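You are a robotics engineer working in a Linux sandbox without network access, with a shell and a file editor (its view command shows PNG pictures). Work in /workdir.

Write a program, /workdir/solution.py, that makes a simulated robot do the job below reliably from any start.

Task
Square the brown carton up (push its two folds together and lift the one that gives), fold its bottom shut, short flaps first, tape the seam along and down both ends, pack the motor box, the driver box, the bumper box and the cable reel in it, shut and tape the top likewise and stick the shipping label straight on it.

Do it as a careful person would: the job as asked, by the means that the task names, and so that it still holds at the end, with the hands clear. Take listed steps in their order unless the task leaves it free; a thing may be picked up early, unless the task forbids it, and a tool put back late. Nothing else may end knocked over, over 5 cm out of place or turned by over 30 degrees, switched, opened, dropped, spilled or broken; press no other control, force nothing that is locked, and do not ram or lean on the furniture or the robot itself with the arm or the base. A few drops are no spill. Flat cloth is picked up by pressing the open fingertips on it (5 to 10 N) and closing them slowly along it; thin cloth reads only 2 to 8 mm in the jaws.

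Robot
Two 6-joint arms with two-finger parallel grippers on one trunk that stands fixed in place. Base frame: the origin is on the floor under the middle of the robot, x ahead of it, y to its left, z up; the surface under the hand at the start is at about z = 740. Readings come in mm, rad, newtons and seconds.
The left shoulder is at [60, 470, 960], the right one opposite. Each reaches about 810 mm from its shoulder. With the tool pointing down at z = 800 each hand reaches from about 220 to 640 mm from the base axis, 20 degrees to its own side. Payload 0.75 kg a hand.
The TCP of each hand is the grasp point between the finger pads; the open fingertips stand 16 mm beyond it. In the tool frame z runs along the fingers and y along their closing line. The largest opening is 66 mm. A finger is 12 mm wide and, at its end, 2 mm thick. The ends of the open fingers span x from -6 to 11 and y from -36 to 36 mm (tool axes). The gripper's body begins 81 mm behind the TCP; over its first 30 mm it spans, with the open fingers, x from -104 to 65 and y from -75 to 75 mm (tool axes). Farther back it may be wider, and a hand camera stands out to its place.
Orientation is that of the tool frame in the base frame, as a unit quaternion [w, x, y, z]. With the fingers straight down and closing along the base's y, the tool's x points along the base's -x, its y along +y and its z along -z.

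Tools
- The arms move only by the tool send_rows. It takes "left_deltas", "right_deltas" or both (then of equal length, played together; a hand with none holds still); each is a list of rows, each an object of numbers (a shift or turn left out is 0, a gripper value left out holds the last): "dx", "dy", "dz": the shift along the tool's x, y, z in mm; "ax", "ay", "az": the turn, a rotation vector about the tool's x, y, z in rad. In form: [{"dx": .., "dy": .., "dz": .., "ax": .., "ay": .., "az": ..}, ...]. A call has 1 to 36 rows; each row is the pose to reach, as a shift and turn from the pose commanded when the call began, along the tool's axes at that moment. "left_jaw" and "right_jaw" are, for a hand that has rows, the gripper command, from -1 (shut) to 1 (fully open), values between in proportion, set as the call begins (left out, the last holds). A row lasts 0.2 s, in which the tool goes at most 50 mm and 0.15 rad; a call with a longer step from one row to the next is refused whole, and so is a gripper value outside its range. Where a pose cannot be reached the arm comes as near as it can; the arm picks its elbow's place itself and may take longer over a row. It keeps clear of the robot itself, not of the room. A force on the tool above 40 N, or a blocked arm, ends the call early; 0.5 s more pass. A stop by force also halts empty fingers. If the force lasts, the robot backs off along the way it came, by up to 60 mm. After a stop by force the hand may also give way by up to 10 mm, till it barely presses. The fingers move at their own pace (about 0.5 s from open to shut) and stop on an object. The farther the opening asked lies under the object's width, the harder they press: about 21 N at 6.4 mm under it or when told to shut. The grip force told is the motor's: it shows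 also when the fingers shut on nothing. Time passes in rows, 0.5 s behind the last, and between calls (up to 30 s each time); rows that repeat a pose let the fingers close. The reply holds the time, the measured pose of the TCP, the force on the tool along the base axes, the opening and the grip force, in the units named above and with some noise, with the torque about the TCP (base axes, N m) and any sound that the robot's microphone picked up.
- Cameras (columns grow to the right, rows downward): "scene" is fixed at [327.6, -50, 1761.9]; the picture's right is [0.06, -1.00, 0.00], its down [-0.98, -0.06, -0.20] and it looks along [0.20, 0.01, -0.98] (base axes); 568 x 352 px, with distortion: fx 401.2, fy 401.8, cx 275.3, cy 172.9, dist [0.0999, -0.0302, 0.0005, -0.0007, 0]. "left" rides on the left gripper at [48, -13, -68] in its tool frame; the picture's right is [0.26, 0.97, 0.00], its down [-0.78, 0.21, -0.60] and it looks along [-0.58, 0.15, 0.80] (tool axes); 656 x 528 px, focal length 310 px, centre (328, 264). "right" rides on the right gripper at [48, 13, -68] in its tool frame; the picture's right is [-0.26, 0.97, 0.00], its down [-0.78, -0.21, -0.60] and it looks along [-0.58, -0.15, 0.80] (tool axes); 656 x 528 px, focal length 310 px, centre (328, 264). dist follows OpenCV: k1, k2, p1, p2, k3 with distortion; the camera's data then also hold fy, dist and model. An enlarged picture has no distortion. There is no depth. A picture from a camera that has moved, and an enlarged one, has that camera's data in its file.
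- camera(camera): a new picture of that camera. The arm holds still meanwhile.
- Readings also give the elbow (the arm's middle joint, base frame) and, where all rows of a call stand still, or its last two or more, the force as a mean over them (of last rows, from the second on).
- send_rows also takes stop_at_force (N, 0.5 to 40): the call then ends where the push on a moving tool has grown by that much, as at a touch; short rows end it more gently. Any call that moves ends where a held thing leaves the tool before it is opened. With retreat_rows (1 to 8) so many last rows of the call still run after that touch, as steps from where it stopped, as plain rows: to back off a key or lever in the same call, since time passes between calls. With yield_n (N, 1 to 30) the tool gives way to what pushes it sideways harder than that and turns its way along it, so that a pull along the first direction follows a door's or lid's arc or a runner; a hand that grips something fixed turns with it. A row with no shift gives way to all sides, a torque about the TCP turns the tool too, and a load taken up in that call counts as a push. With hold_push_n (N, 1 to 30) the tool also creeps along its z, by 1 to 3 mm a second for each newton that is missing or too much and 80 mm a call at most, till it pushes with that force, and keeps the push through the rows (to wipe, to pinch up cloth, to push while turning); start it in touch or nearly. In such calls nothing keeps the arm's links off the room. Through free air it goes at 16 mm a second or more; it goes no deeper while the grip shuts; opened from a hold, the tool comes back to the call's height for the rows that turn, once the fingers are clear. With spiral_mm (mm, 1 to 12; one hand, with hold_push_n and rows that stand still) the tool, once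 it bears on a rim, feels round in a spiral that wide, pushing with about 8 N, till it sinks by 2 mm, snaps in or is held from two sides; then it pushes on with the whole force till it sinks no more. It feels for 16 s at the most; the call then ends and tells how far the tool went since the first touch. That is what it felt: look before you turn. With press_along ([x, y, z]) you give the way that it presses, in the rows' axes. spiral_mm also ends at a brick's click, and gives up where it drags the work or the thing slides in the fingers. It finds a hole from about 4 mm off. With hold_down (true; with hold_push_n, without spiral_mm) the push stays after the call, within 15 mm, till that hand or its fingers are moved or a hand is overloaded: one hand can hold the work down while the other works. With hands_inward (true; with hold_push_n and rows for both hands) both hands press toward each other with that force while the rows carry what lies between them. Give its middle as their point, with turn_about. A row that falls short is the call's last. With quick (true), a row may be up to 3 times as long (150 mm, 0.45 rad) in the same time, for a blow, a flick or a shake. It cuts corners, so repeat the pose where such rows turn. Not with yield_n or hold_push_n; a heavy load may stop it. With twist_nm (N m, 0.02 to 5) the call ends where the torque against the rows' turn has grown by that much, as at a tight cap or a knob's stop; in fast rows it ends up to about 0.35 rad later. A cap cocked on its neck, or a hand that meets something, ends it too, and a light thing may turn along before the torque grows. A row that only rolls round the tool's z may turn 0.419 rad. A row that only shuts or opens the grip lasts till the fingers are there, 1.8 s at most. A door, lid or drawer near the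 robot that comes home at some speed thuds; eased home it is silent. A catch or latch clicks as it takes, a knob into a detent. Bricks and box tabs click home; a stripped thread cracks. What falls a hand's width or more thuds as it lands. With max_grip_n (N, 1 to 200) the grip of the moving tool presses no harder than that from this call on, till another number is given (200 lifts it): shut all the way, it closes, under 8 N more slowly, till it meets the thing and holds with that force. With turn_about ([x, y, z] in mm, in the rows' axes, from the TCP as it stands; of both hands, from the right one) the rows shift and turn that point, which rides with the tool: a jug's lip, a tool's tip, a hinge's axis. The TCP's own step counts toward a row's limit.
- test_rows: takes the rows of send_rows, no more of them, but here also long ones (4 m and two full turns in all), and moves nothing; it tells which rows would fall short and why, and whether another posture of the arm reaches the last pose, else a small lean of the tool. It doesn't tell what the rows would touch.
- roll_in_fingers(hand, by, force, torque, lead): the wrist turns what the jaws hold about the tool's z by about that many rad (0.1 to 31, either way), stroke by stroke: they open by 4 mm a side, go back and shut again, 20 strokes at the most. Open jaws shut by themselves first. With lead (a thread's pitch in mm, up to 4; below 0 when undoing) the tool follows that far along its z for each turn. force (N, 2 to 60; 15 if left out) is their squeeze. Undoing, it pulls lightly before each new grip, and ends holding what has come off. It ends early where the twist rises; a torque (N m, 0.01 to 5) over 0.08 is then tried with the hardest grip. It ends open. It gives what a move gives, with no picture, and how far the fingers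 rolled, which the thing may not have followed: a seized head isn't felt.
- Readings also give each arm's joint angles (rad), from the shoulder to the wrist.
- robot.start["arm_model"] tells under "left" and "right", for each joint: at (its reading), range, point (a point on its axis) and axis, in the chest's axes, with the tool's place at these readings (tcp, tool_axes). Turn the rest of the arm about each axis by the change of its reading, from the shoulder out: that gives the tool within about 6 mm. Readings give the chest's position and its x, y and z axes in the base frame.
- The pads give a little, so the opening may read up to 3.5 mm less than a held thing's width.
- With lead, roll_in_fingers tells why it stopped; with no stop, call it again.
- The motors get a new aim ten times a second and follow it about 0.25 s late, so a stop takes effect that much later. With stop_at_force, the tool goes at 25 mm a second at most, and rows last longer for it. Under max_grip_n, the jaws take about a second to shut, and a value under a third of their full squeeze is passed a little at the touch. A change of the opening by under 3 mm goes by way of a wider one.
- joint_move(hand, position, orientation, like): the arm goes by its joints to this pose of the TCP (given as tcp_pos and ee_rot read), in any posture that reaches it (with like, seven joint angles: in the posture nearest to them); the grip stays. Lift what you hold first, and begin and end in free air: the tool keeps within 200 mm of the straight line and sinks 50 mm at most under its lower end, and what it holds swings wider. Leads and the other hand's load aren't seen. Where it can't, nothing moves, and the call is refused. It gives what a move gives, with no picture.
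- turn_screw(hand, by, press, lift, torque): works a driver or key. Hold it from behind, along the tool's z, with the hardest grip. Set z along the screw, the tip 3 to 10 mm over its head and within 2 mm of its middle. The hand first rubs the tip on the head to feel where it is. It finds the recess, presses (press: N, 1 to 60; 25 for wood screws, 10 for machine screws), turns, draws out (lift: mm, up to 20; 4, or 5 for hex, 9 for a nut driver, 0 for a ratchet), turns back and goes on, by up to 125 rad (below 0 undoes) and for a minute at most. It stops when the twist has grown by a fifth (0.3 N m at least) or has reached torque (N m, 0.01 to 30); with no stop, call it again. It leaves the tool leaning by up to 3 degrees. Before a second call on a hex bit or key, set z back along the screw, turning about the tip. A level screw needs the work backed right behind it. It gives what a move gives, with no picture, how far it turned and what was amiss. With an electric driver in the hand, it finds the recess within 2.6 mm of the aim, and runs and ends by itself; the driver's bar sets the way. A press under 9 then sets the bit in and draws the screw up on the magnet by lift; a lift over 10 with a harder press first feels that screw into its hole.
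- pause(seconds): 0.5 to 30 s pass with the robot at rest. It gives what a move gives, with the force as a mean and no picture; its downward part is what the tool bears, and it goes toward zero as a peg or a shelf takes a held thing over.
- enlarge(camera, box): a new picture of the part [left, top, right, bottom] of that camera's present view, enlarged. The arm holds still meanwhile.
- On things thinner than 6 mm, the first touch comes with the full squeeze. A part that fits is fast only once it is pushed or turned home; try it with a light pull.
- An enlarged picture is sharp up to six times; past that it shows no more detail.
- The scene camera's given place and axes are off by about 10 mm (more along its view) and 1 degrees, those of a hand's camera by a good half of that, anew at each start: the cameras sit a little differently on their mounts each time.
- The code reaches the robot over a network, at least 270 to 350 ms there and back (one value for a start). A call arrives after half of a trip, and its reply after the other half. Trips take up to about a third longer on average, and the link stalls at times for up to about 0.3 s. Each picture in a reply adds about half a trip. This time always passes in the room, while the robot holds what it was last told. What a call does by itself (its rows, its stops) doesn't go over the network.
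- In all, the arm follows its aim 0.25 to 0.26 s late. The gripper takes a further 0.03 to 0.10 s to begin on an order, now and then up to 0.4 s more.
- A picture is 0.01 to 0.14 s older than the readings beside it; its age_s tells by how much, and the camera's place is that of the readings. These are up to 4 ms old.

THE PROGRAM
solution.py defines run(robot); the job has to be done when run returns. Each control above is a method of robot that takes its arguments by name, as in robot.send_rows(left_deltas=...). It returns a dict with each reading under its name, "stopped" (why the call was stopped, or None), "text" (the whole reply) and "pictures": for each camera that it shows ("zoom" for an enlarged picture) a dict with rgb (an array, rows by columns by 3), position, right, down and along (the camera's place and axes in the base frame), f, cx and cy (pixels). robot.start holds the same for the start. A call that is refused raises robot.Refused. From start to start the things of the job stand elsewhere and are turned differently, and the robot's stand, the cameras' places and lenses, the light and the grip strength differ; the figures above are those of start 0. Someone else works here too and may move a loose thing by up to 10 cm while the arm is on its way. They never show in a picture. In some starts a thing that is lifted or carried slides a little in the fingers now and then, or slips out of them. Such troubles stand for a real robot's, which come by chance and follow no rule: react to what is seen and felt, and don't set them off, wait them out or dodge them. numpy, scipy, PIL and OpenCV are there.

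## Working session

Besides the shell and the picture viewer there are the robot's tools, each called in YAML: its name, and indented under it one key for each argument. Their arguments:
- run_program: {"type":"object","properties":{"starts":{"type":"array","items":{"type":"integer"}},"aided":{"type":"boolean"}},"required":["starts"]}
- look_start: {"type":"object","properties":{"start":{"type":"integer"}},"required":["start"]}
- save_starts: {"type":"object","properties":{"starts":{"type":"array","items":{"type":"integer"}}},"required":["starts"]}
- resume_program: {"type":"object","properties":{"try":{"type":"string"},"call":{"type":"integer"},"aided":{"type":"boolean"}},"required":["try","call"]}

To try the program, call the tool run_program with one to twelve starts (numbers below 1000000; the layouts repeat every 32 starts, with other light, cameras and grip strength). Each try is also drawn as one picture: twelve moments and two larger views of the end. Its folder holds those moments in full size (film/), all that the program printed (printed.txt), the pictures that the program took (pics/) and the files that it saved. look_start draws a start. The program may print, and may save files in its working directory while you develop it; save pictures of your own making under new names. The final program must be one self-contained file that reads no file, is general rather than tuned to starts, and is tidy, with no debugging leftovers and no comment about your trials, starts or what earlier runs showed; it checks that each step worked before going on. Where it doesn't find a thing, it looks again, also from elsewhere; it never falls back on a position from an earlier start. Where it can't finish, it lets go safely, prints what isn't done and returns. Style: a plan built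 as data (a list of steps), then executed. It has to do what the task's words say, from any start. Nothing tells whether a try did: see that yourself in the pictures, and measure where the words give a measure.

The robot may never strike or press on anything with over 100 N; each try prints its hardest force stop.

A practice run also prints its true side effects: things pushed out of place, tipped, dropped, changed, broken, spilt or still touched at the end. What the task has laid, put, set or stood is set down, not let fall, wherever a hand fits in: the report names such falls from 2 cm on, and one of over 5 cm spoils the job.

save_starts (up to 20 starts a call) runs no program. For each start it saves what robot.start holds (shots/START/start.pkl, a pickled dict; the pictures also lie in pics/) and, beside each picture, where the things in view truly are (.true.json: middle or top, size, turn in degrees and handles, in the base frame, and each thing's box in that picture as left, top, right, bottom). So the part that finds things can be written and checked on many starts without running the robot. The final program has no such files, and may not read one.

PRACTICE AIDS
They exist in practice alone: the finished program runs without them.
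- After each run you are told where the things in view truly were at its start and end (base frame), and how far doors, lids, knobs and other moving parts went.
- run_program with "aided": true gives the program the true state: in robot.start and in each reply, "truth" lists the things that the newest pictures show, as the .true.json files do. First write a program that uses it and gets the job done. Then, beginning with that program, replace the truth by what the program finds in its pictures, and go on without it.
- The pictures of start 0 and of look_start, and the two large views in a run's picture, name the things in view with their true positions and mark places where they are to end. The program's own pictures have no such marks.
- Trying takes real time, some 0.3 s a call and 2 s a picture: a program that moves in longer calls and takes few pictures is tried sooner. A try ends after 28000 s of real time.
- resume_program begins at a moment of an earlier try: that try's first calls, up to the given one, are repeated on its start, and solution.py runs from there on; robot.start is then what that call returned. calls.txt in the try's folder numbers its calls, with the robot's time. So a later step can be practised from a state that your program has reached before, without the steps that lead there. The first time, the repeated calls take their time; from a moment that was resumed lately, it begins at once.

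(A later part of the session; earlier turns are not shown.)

```bash
cd /workdir && ls && wc -l src/*
```

```text
__pycache__
dev
pics
runs
shots
solution.py
src
start0
tools
v
  116 src/a_core.py
  134 src/b_shapes.py
  156 src/c_arm.py
  252 src/d_sight.py
  139 src/e_rig.py
  167 src/f_bench.py
  214 src/g_poses.py
  549 src/h_steps.py
   73 src/i_plan.py
 1800 total
```

```bash
cd /workdir && cat src/h_steps.py
```

```text
# ---------------------------------------------------------------- steps: getting ready

OUTLOOKS = [dict(left=((320, 100, 1060), 90), right=((310, -400, 950), 60)),  # the hands' cameras: places and spins
            dict(left=((440, 150, 980), 30), right=((300, -270, 1020), 45)),
            dict(left=((300, 30, 1090), -60), right=((440, -420, 1020), -30)),
            dict(left=((520, 180, 980), -120), right=((400, -390, 1020), -135)),
            dict(left=((310, 200, 990), -75), right=((320, -80, 960), -15))]


def take_stock(bench, whole):
    """Find roughly where everything is."""
    motor, reel = bench.goods['motor box'], bench.goods['cable reel']
    bench.things, bench.leaflet.form = [], vec(120)
    for thing in (bench.carton, bench.leaflet, bench.feeder, bench.gun, *bench.goods.values()):
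        spot(whole, thing, 700, thing.yaws, bench.solids(), bench.table)
        if thing is bench.leaflet:
            thing.form = vec(270)
            refine(thing, [whole])
        if thing is reel:  # only their edges tell these two white things apart
            both = bench.rig.close_up(np.array([motor.middle, reel.middle]), 80)
            bench.recognise(motor, both, 15, motor.yaws, [(motor.place, motor.form), (raised(reel.place, 2), motor.form)])
            spot(whole, reel, 700, reel.yaws, bench.solids(), bench.table)
        bench.things.append(thing)


def survey(bench):
    """Find everything, and from many views of it the errors of the arms and the cameras."""
    rig, left, right = bench.rig, bench.arms['left'], bench.arms['right']
    bench.park()
    whole = rig.view('scene')
    bare = bench.find_table(whole)
    take_stock(bench, whole)
    outlooks = [{hand: bench.arms[hand].looking(eye, (440, -190, TABLE), spin) for hand, (eye, spin) in outlook.items()}
                for outlook in OUTLOOKS]
    outlooks.append(dict(left=left.looking(bench.feeder.middle + (-200, 60, 180), bench.feeder.middle - 60 * X),
                         right=right.looking(bench.gun.middle + (-90, -20, 230), bench.gun.middle)))
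    views = []
    for outlook in outlooks:
        bench.go(**outlook, rest=1)
        views += [rig.view(hand) for hand in HANDS]
    for hand in HANDS:
        rig.table_tones[hand] = brighter_half(np.vstack([view.tones_at(bare) for view in views if view.camera == hand]))
    views = [bench.find(bench.carton), *map(rig.develop, views)]
    calibrate(rig, [(view, bench.carton) for view in views[:-2]], ((70, True), (35, True), (12, True), (5, False), (3, False)))
    views += [bench.find(thing) for thing in bench.things[2:]]
    refine(bench.leaflet, [rig.develop(whole)])
    sightings = [(view, thing) for view in map(rig.develop, views) for thing in bench.things
                 if len(outline(view, thing.solids(), [])[0]) > 10]
    support = calibrate(rig, sightings, ((8, False), (5, False), (3, False)))
    expect(np.median(support) > 0.7, 'the pictures do not agree with one another')
    bench.find_table(whole)
    bench.spots = {work: best_spot(bench, *WORK[work]) for work in WORK}


def turns(good):
    """The turns about the vertical after which one of the goods looks the same to the fingers."""
    step = 20 if good.shape is reel_shape else 90 if good.form[0] < OPEN - 10 else 180
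    return [flat_pose(0, 0, 0, turn) for turn in range(0, 360, step)]


def best_grip(bench, hand, good, tilts, depth, solids):
    """The grip on one of the goods that leaves the hand most room among these solids, and that room."""
    options = [(turn @ good_grip(good, tilt, depth), 15 - abs(tilt) / 10) for turn in turns(good) for tilt in tilts]
    rooms = [min(enough, bench.ease(hand, [raised(good.place @ grip, up) for up in (0, 12, 35, 60)], OPEN, solids))
             for grip, enough in options]
    return options[np.argmax(rooms)][0], max(rooms)


def packing_grip(bench, good):
    """The same for the grip that it is packed with, once the carton stands by."""
    carton = block((-117, 117), (-82, 82), (0, 174), bench.spots['pack'])
    return best_grip(bench, 'left', good, [PACKING_TILT], PACKING_DEPTH, [carton, *bench.solids(good, bench.carton)])


def pick(bench, hand, good, grip):
    rig, arm = bench.rig, bench.arms[hand]
    bench.go(**{hand: raised(good.place @ grip, 60), hand + '_jaw': 1}, rest=1)
    bench.confirm(good, hand)
    rig.move(**{hand: [raised(good.place @ grip, 35), good.place @ grip]}, speed=60)
    rig.jaws(**{hand: 0}, rest=3)
    expect(40 < rig.width(hand) < 58, f'the fingers have missed the {good.name}')
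    arm.hold(good, grip, 0.8)
    bench.homes[good.name] = good.place
    rig.move(**{hand: raised(arm.goal, 30)}, speed=80)


def put(bench, hand, places):
    """Lower what the hand holds through these places, let go of it and rise again."""
    rig, arm = bench.rig, bench.arms[hand]
    good, way = arm.thing, [place @ arm.grip for place in places]
    rig.move(**{hand: way}, speed=70, turn=20, rest=1)
    expect(not rig.lost(hand), f'the {good.name} has slipped out of the fingers')
    good.place = places[-1]
    arm.hold(None)
    rig.jaws(**{hand: rig.width(hand) + 14})
    rig.move(**{hand: way[-2::-1]}, speed=110)


def set_down(bench, hand, place):
    bench.go(**{hand: raised(place @ bench.arms[hand].grip, 50)}, rest=1)
    bench.check_hold(hand)
    put(bench, hand, [raised(place, 50), place])


def handy(bench, good, kept_free, room):
    return clearance(kept_free, good.solids()) > 12 + room and packing_grip(bench, good)[1] > room


def draw_near(bench, good):
    """Draw one of the goods toward the robot under a fingertip, which reaches farther than a grip."""
    def merit(hand, way):
        swept = np.vstack([cloud(good.solids()) + point - way[0] for point in way[1:]])
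        room = min(bench.ease(hand, [pressing(bench.arms[hand], point) for point in way], 0, others), clearance(swept, others))
        return min(room + 8, 20 - norm(way[-1] - bench.arms[hand].shoulder) / 100, bench.footing(swept))

    rig, others, top = bench.rig, bench.solids(good), good.middle + good.form[2] / 2 * Z
    ways = [np.linspace(top, top + 90 * lean(azimuth, 90), 4) for azimuth in range(120, 241, 15)]
    hand, way = max(itertools.product(HANDS, ways), key=lambda option: merit(*option))
    if merit(hand, way) < 0:
        return False
    poses, press = [pressing(bench.arms[hand], point) for point in way], {hand: -3.5 * Z}
    bench.go(**{hand: raised(poses[0], 40), hand + '_jaw': -1}, rest=1)
    rig.move(**{hand: raised(poses[0], 8)}, speed=60)
    rig.move(**{hand: raised(poses[0], 3)}, speed=8, push=press)
    rig.move(**{hand: [raised(target, 3) for target in poses]}, speed=40, push=press, rest=1)
    rig.move(**{hand: raised(poses[-1], 40)}, speed=60)
    good.place = pose(way[-1] - way[0]) @ good.place
    return True


def set_aside(bench, good, kept_free):
    """Move one of the goods toward the left arm: to a handy place, or else at least nearer."""
    others, shoulder, trial = bench.solids(good), bench.arms['left'].shoulder, copy(good)
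    for hand in HANDS:
        grip, room = best_grip(bench, hand, good, (0, 15, -15, 28, -28, 40, -40, 48), min(good.form[2] - 8, 22), others)
        if room > 0:
            break
    else:
        return draw_near(bench, good)
    points = [point for point in grid((300, -100), (700, 480), 20, good.middle[2]).reshape(-1, 3)
              if bench.footing(point) > 50 and clearance(point[None], others) > 60
              and (hand == 'left' or norm(point - shoulder) < norm(good.middle - shoulder) - 30)]
    for point in sorted(points, key=lambda point: norm(point - shoulder)):
        for turn in (0, 180, 45, -45, 135, -135, 90, -90):
            place = trial.place = flat_pose(*point, heading(point - shoulder) + turn)
            if (bench.ease(hand, [raised(place @ grip, up) for up in (0, 12, 35, 50)], OPEN, others) > 5
                    and (hand == 'right' or handy(bench, trial, kept_free, 10))):
                pick(bench, hand, good, grip)
                set_down(bench, hand, place)
                return True
    return False


def clear_the_way(bench):
    """Move those of the goods aside that lie where the carton or the hands are going to be."""
    halfway = best_halfway(bench)
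    needs = [needs_to_drag(bench, halfway)] + [WORK[work][0](bench, spot) for work, spot in bench.spots.items()]
    kept_free = np.vstack([points for need in needs for points in (need.points, hand_points(bench, need))])
    kept_free = kept_free[kept_free[:, 2] < TABLE + 70]
    for _ in range(3 * len(bench.goods)):
        in_the_way = [good for good in bench.goods.values() if not handy(bench, good, kept_free, 3)]
        for good in sorted(in_the_way, key=lambda good: norm(good.middle - bench.arms['left'].shoulder)):
            bench.find(good)
            if set_aside(bench, good, kept_free):
                bench.park()
                bench.find(good)
                break
        else:
            break
    expect(all(clearance(kept_free, good.solids()) > 0 for good in bench.goods.values()), 'goods are left in the way')


# ---------------------------------------------------------------- steps: the carton

def best_halfway(bench):
    middle = between(flat_frame(bench.carton) @ pose(-75 * Y), bench.spots['square'] @ pose(-75 * Y), 0.5) @ pose(75 * Y)
    return best_spot(bench, needs_to_drag, (*middle[:2, 3], heading(middle[:, 0])))


def both(pairs):
    """From a list of poses for both hands to a list for each."""
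    return {hand: [pair[hand] for pair in pairs] for hand in HANDS}


def find_lying(bench, angles):
    """Find the carton on its side, and how far its walls stand."""
    flat = flat_frame(bench.carton)
    bench.find(bench.carton, [(flat @ lying(walls), vec(walls, *[0] * 8)) for walls in angles])
    return flat_frame(bench.carton), bench.carton.form[0]


def drag_flat(bench):
    """Draw the flat carton, under a fingertip of either hand, to where both can work on it."""
    rig, carton, spot = bench.rig, bench.carton, bench.spots['square']
    start, _ = find_lying(bench, [2])
    halfway, press = best_halfway(bench), dict(left=-4 * Z, right=-4 * Z)
    way = [between(a, b, t) for a, b in ((start, halfway), (halfway, spot)) for t in np.linspace(0.2, 1, 5)]
    bench.approach(**dragging(bench.arms, start, 30), left_jaw=-1, right_jaw=-1)
    rig.move(**dragging(bench.arms, start, 4), speed=60)
    rig.move(**dragging(bench.arms, start, 0), speed=8, push=press)
    rig.move(**both([dragging(bench.arms, flat, 0) for flat in way]), speed=50, push=press, rest=1)
    rig.move(**dragging(bench.arms, spot, 40), speed=60)
    carton.place = spot @ lying(2)
    expect(near(find_lying(bench, [2])[0], spot, 18, 5), 'the flat carton has not come along')


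def square_up(bench):
    """One hand holds the lower layer while the other pushes the free fold toward it, lifts it and creases the walls."""
    def height(hand, target):
        return rig.where(hand)[2, 3] - (flat @ target)[2, 3]

    rig = bench.rig
    flat, walls = find_lying(bench, (2, 30, 55, 80))
    if walls < 15 and not near(flat, bench.spots['square'], 25, 7):
        drag_flat(bench)
        flat = flat_frame(bench.carton)
    down = [flat @ lifting(-124 - 150 * cos(angle), 10 + 150 * sin(angle)) for angle in np.linspace(walls, 0, 4)]
    bench.approach(left=flat @ pinning(-137, 40), right=raised(down[0], 25), left_jaw=-1, right_jaw=1)
    rig.move(left=flat @ pinning(-137, 10), right=down, speed=70)
    rig.move(left=flat @ pinning(-137, 0), right=flat @ lifting(-274, 2), speed=20, push=dict(left=-4 * Z, right=-2 * Z))
    pin, lift = raised(flat, height('left', pinning(0, 0))), raised(flat, height('right', lifting(0, 0)))
    rig.move(left=[pin @ pinning(x, 5) for x in (-137, -130)], right=[lift @ lifting(y, 4) for y in (-274, -270)], speed=20)
    rig.move(left=pin @ pinning(-116, 5.8 - rig.lag('left')[2]), speed=20)
    rig.move(left=pin @ pinning(-116, 4), speed=4, push=dict(left=-6 * Z))
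    expect(2 < height('left', pinning(0, 0)) - (pin - flat)[2, 3] < 6.3, 'the fingers have missed the lower flap')
    inward = flat[:3, 1]
    rig.move(left=pin @ pinning(-116, 4), right=lift @ swinging(2), speed=20, push=dict(left=-14 * Z, right=3 * inward))
    rig.move(right=[lift @ swinging(angle) for angle in range(6, 91, 7)], speed=60, push=dict(right=3 * inward))
    rig.move(right=[lift @ swinging(angle) for angle in (99, 108, 116)], speed=60, push=dict(right=2 * inward - 3 * Z))
    rig.move(left=[pin @ pinning(-122, 9), pin @ pinning(-145, 40)], speed=40)
    rig.move(right=[lift @ swinging(angle) for angle in (123, 130, 137)], speed=50, push=dict(right=-4 * Z))
    rig.call('pause', seconds=10)
    rig.move(right=[lift @ swinging(angle) for angle in range(130, 94, -7)] + [raised(lift @ swinging(80), 30)], speed=70)
    expect(abs(find_lying(bench, (90, 70, 45, 2))[1] - 90) < 8, 'the carton does not stay square')


def find_square(bench, *rolls):
    """Find the squared carton. It may stand top up (0) or bottom up (180), or lie on a long wall (90, -90)."""
    carton = bench.carton
    under = flat_pose(*carton.middle[:2], TABLE, heading(carton.place[:, 0]))
    bench.find(carton, [(under @ pose({0: 50, 90: 79, 180: 124}[abs(roll)] * Z, rot(X, roll)), vec(walls, *carton.form[1:]))
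                        for roll in rolls for walls in (88, 92)])


def stands(bench, end, work):
    return near(top_frame(bench.carton.place), top_frame(standing(bench.spots[work], end)), 20, 7)


def stand_up(bench):
    """Take the open carton by a flap and stand it, bottom up, where it is to be shut."""
    rig, carton = bench.rig, bench.carton
    find_square(bench, *((180, 90) if carton.place[2, 2] < -0.5 else (90, 180)))
    if stands(bench, -1, 'shut'):
        return
    way = list(tipping(carton.place, bench.spots['shut']))
    bench.approach(left=resting(bench.arms['left']), right=backed(pinching(way[0]), 50), right_jaw=0)
    rig.move(right=pinching(way[0]), speed=70)
    rig.jaws(right=0, rest=3)
    expect(1.2 < rig.width('right') < 6, 'the fingers have missed the flap')
    rig.move(right=list(map(pinching, way)), speed=100, rest=1)
    rig.jaws(right=30)
    rig.move(right=backed(pinching(way[-1]), 50))
    carton.place = way[-1]
    find_square(bench, 180, 90)
    expect(stands(bench, -1, 'shut'), 'the carton does not stand on its spot')


def shift(bench, work, end):
    """Stand the carton on the spot for some work with one end up, holding it between two fingertips.

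    If it has to be turned, it is lifted near its top, swings round by its own weight and is rolled down over its edge.
    """
    rig, carton, spot = bench.rig, bench.carton, bench.spots[work]
    rolls = [90 - 90 * end] if carton.place[2, 2] * end > 0.5 else [180, 90, -90, 0]
    find_square(bench, *rolls)
    if stands(bench, end, work):
        return
    level = top_frame(carton.place)[:3, :3]
    if carton.place[2, 2] * end > 0.5:
        force, way = 6 + 2 * end, [(raised(under, 88 - 6 * end), 55) for under in (pose((*carton.middle[:2], TABLE), level), spot)]
    else:
        side = np.sign(carton.place[:3, 1] @ (Z - level[:, 1]))
        off, onward = -24 * carton.place[2, 2], side * np.sign(carton.place[:3, 0] @ level[:, 0])
        first, edge = pose(apply(carton.place, (0, off * side, 37)), level), -79 * onward * Y
        arc = [spot @ pose(edge + rot(X, onward * angle) @ (0, onward * (79 + off), 86)) for angle in (45, 36, 27, 18, 9, 0)]
        force, way = 6, [(first, 72), (pose((*first[:2, 3], TABLE + 150), level) @ pose(-20 * Y), 55),
                         *((axle, 15) for axle in (raised(arc[0], 16), *arc))]
    last, roll = way[0]
    bench.approach(**pivoting(raised(last, 20), 22, roll), left_jaw=-1, right_jaw=-1)
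    rig.move(**both([pivoting(last, 12, roll), pivoting(last, 1, roll)]), speed=40)
    for goal, roll in way:
        for t in np.linspace(0, 1, 2 + int(gap(last, goal)[1] / 10))[1:]:
            axle = between(last, goal, t)
            squeeze = dict(left=force * axle[:3, 0], right=-force * axle[:3, 0])
            rig.move(**pivoting(axle, 0, roll), speed=50, turn=20, rest=3 * (goal is last), push=squeeze)
        last = goal
    rig.move(**pivoting(last, 1, roll), speed=2, rest=1)
    rig.move(**pivoting(raised(last, 10), 25, roll), speed=50)
    bench.park()
    carton.place = standing(spot, end)
    find_square(bench, *rolls[::-1])
    expect(stands(bench, end, work), 'the carton does not stand on its spot')


def flaps(end, long):
    """Where the angles of the two long or short flaps at one end are in the carton's form."""
    return [3 + 2 * end + long, 5 + 2 * end + long]


def find_folded(bench, which, *likely):
    """Find the carton, with some of its flaps at one of the likely sets of angles. Returns the picture."""
    forms = np.tile(bench.carton.form, (len(likely), 1))
    forms[:, which] = likely
    return bench.find(bench.carton, [(bench.carton.place, form) for form in forms])


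def fold_short_flap(bench, end, side):
    """Fold it in, then crease it against its wall so that it stays down."""
    rig, carton = bench.rig, bench.carton
    if end > 0:
        shift(bench, 'shut', end)
    else:
        stand_up(bench)
    top = top_frame(carton.place)
    bench.approach(left=resting(bench.arms['left']), right=top @ roofing(side, 0, 40), right_jaw=1)
    rig.move(right=top @ roofing(side, 0, 6), speed=60)
    rig.move(right=top @ roofing(side, 3), speed=10, push=dict(right=-7 * Z))
    rig.move(right=[top @ roofing(side, angle) for angle in range(15, 91, 15)], speed=50, push=dict(right=-6 * Z))
    rig.move(right=top @ creasing(side, 52, -24), speed=45, push=dict(right=-4 * Z))
    expect(rig.lag('right')[2] < 12, 'the fingers have missed the wall')
    rig.move(right=top @ creasing(side, 24, -33), right_jaw=jaw(24), speed=40, rest=6, push=dict(right=-3 * Z))
    rig.call('pause', seconds=9)
    rig.move(right=top @ creasing(side, 45, -25), right_jaw=jaw(50), speed=40)
    rig.move(right=top @ creasing(side, 50, 60), speed=70)
    bench.park('right')
    flap = flaps(end, False)[int(side * carton.place[:3, 0] @ top[:3, 0] < 0)]
    find_folded(bench, flap, 90, 45, 0)
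    expect(carton.form[flap] > 72, 'the short flap does not stay down')


def fold_long_flaps(bench, end):
    """Both hands fold theirs at once, so that the carton is not pushed away. They spring back to about 51 degrees."""
    def folded(expected):
        find_folded(bench, flaps(end, True), (expected, expected), *itertools.product((51, 20), repeat=2))
        return min(carton.form[flaps(end, True)]) > 42

    rig, carton = bench.rig, bench.carton
    done = folded(max(carton.form[flaps(end, True)]))
    shift(bench, 'shut', end)
    if done:
        return
    top = top_frame(carton.place)
    bench.approach(**folding(top, 0, 25, 20), left_jaw=-1, right_jaw=-1)
    rig.move(**folding(top, 0, 10), speed=60)
    for first, last, force in ((0, 25, 7), (25, 48, 10), (48, 70, 10), (70, 90, 8)):
        push = {hand: force * top[:3, :3] @ (0, -arm.side * cos(last - 8), -sin(last - 8)) for hand, arm in bench.arms.items()}
        rig.move(**both([folding(top, angle) for angle in np.linspace(first, last, 4)]), speed=45, push=push)
    rig.call('pause', seconds=5)
    misses = [rig.lag(hand)[2] for hand in HANDS]
    rig.move(**both([folding(top, 70), folding(top, 50), folding(top, 50, 20, 40)]), speed=60)
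    bench.park()
    expect(max(misses) < 18 and folded(51), 'the long flaps do not stay folded')


# ---------------------------------------------------------------- steps: taping

def way_to_gun(bench, place):
    """Poses before, on and over the gun's handle. The hand is twisted and steepened only as far as room asks."""
    twists = [flat_pose(-76, -26, 0, turn) @ pose((76, 26, 0)) for turn in (0, 4, -4, 8, -8, 12, -12, 16, -16)]
    grips = [place @ twist @ gun_grip(droop) for twist in twists for droop in (0, -10, -20, 12)]
    return max(([backed(grip, 80), grip, raised(grip, 120)] for grip in grips),
               key=lambda way: min(2, bench.ease('right', [*way, between(*way[:2], 0.5)], OPEN, bench.solids(bench.gun))))


def take_gun(bench):
    """It is lifted in a light grip, so that it droops till the end of its handle rests against the hand."""
    rig, gun, arm = bench.rig, bench.gun, bench.arms['right']
    bench.find(gun)
    bench.go(right=way_to_gun(bench, gun.place)[0], right_jaw=1, rest=1)
    bench.confirm(gun, 'right')
    _, down, up = way_to_gun(bench, gun.place)
    rig.move(right=down, speed=60)
    rig.jaws(right=0, rest=6, max_grip_n=10)
    expect(17 < rig.width('right') < 27, 'the fingers have missed the handle')
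    arm.hold(gun, gun_grip(27), 3)
    bench.homes.setdefault(gun.name, gun.place)
    rig.move(right=up, speed=45, rest=3)
    rig.jaws(right=0, max_grip_n=200)
    check_gun(bench)


def check_gun(bench):
    expect(bench.check_hold('right') > 0.5 and near(bench.arms['right'].grip, gun_grip(27), 20, 6), 'the tape gun sits askew')


# The roller's way (x, z, pitch), the push on it (x, z), the speed, and where the left hand holds meanwhile.
STROKES = [([(142, 0, 16), (136, -42, 20)], (0, 0), 60, SEAM_HOLD),
           ([(126, -42, 24)] * 4, (-6, 0), 15, SEAM_HOLD),
           ([(126, -6, 20)], (-6, 0), 20, SEAM_HOLD),
           ([(124, 24, 15), (90, 22, 12)], (0, 0), 30, SEAM_HOLD),
           ([(90, 14, 12)], (-1, -8), 20, SEAM_HOLD),
           ([(20, 14, -5)], (-1, -8), 40, SEAM_HOLD),
           ([(-40, 14, -14)], (1, -7), 40, FLAP_HOLD),
           ([(-100, 14, -25)], (1, -7), 40, FLAP_HOLD),
           ([(-108, 22, -35), (-134, 16, -48), (-134, -3, -62)], (0, 0), 30, FLAP_HOLD),
           ([(-126, -3, -62)] * 4, (7, 0), 15, FLAP_HOLD),
           ([(-126, -20, -62)], (7, 0), 15, FLAP_HOLD),
           ([(-126, -42, -62)], (7, 0), 15, FLAP_HOLD),
           ([(-134, -48, -62)], (0, 0), 30, FLAP_HOLD),
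           ([(-160, -48, -30), (-175, 0, -20), (-175, 50, -15)], (0, 0), 80, FLAP_HOLD)]


def lay_tape(bench, end, aside):
    """Roll tape up the far wall, along the seam and down the near wall, while the left hand holds the flaps shut."""
    rig, carton, arm = bench.rig, bench.carton, bench.arms['right']
    top, hold = top_frame(carton.place), SEAM_HOLD
    bench.approach(left=raised(top @ hold, 70), right=top @ taping(140, 45, 10, -70) @ arm.grip, left_jaw=1)
    rig.move(left=raised(top @ hold, 36), speed=45)
    rig.move(left=raised(top @ hold, 16), speed=25, push=dict(left=-9 * Z))
    rig.move(left=top @ hold, left_jaw=jaw(44), speed=20, push=dict(left=-15 * Z))
    carton.form[flaps(end, True) + flaps(end, False)] = 90
    seen = bench.glimpse()
    expect(seen is not None and rig.lag('left')[2] < 8, 'the flaps do not shut')
    carton.place = seen
    check_gun(bench)
    top, arm.contact, trim = top_frame(carton.place), apply(inv(arm.grip), ROLLER), aside
    for way, (along, down), speed, next_hold in STROKES:
        if next_hold is not hold:
            rig.move(left=[raised(top @ hold, 25), raised(top @ next_hold, 25)], left_jaw=jaw(20), speed=80)
            rig.move(left=top @ next_hold, speed=30, push=dict(left=-12 * Z))
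            hold = next_hold
        rig.move(right=[top @ taping(*place, trim) @ arm.grip for place in way], left=top @ hold, speed=speed,
                 push=dict(right=top[:3, :3] @ (along, 0, down), left=top[:3, :3] @ (-along / 2, 0, -14)))
        expect(norm(rig.lag('right')) < 28 and rig.lag('right')[2] > -12, 'the roller has left its way')
        trim = np.clip(trim + 0.6 * (aside - apply(inv(top) @ rig.where('right'), arm.contact)[1]), aside - 8, aside + 8)
        if not down:
            bench.rips[end, np.sign(way[0][0])] += str(rig.reading.get('heard')).count('rip')
    arm.contact = np.zeros(3)
    rig.move(left=raised(top @ pose(40 * Y) @ hold, 50), speed=60)
    bench.go(left=resting(bench.arms['left']), right=raised(way_to_gun(bench, bench.homes[bench.gun.name])[1], 150))


def tape(bench, end):
    """Go over the seam till it is seen to be covered, and tape was heard to unwind all the way down both ends."""
    if bench.arms['right'].thing is None:
        fold_long_flaps(bench, end)
        take_gun(bench)
    find_folded(bench, flaps(end, True), (51, 51), (90, 90))
    for aside in (5, 13, -3):
        lay_tape(bench, end, aside)
        view = find_folded(bench, flaps(end, True), (90, 90), (51, 51))
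        seam = apply(top_frame(bench.carton.place), np.linspace((-104, 0, 2), (104, 0, 2), 27))
        covered = sample(view.coloured('orange'), view.pixels(seam)[None]).min() > 0.5
        heard = min(bench.rips[end, side] for side in (-1, 1))
        if covered and heard >= 3 or not stands(bench, end, 'shut'):
            break
    expect(covered and heard >= 2, 'the tape has gaps')


def put_gun_back(bench):
    """Set its nose down first, then lower the handle till it lies flat."""
    rig, gun, arm = bench.rig, bench.gun, bench.arms['right']
    home = bench.homes[gun.name]
    back, down, _ = way_to_gun(bench, home)
    handle = down[:3, 3] - apply(home, (117, 0, -29))
    way = [pose(rot(home[:3, 1], droop) @ handle - handle) @ down for droop in (36, 27, 18, 9, 0)]
    bench.go(right=raised(way[0], 30))
    rig.move(right=way[0], speed=60)
    arm.hold(gun, arm.grip, 1.5)
    rig.move(right=way[1:], speed=40, push=dict(right=-3 * Z))
    arm.hold(None)
    rig.move(right=down, right_jaw=1, rest=3)
    rig.move(right=back, speed=90)
    gun.place = home


# ---------------------------------------------------------------- steps: packing

PACKING_TILT, PACKING_DEPTH = 25, 12


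def packed(bench, good):
    return np.all(np.abs(apply(inv(bench.carton.place), good.middle)) < (105, 70, 45))


def pack(bench, name, y, floor):
    """Set one of the goods into the carton, at y across it and that high above its bottom."""
    good = bench.goods[name]
    shift(bench, 'pack', 1)
    bench.find(good)
    if not packed(bench, good):
        grip, room = packing_grip(bench, good)
        if room < 0:
            set_aside(bench, good, cloud(bench.carton.solids()))
            raise Trouble(f'the {name} lay where the left hand could not take it')
        top, turn = top_frame(bench.carton.place), good_grip(good, PACKING_TILT, PACKING_DEPTH) @ inv(grip)
        places = [top @ slot(y, floor + good.form[2] / 2, up) @ turn
                  for up in (185 - floor, 140 - floor, 95 - floor, 1 if floor else 12)]
        bench.park('right')
        pick(bench, 'left', good, grip)
        bench.approach(left=places[0] @ grip)
        bench.check_hold('left')
        put(bench, 'left', places)
        bench.park('left')
        bench.find(good)
        expect(packed(bench, good), f'the {name} is not in the carton')
    bench.things.remove(good)


# ---------------------------------------------------------------- steps: the label

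def take_label(bench):
    rig, feeder = bench.rig, bench.feeder
    bench.park('right')
    bench.find(feeder)
    bench.go(left=feeder.place @ pose(-32 * X) @ LABEL_GRIP, left_jaw=jaw(23), rest=1)
    rig.move(left=feeder.place @ LABEL_GRIP, speed=40)
    rig.jaws(left=0, rest=3)
    rig.move(left=[feeder.place @ pose((x, 0, z)) @ LABEL_GRIP for x, z in ((0, 15), (0, 40), (-40, 80))], speed=40)
    bench.arms['left'].hold(bench.label, pose(-42 * X, rot(Y, -41)) @ pose(42 * X) @ LABEL_GRIP)


def stick_label(bench):
    """Its hanging end lands first. The right hand holds it down while the left one slides out from under it."""
    rig = bench.rig
    bench.find(bench.carton)
    spot = label_spot(bench.carton)
    arc = [spot @ pose((99 - 97 * cos(angle), 0, 97 * sin(angle))) @ LABEL_GRIP for angle in (42, 34, 26, 18, 10, 3)]
    bench.approach(left=raised(arc[0], 25), right=raised(dabbing(spot, [90])[0], 40), right_jaw=jaw(52))
    rig.move(left=arc, speed=25)
    rig.move(right=dabbing(spot, (48, 22, -4))[:-1], speed=70)
    bench.arms['left'].hold(None)
    rig.jaws(left=6)
    rig.move(left=[spot @ pose((x, 0, z), rot(Y, z / 2)) @ LABEL_GRIP for x, z in ((-45, 6), (-65, 40))], speed=30)
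    rig.move(right=dabbing(spot, (-4, -26, -48))[4:], speed=70)
    rig.jaws(right=18)
    rig.move(right=dabbing(spot, (-48, -24, 0, 24, 48)), speed=70)
    rig.move(right=raised(bench.arms['right'].goal, 40))


def look_over(bench):
    bench.park()
    view, label = bench.find(bench.carton), bench.label
    bench.carton.form[1:] = 90
    spot = label_spot(bench.carton)
    expect(bench.recognise(label, view, 60, label.yaws, [(spot, label.form)]) > 0.5, 'the label is not on the carton')
    expect(gap(label.place, spot)[1] < 8, 'the label is not straight')
```

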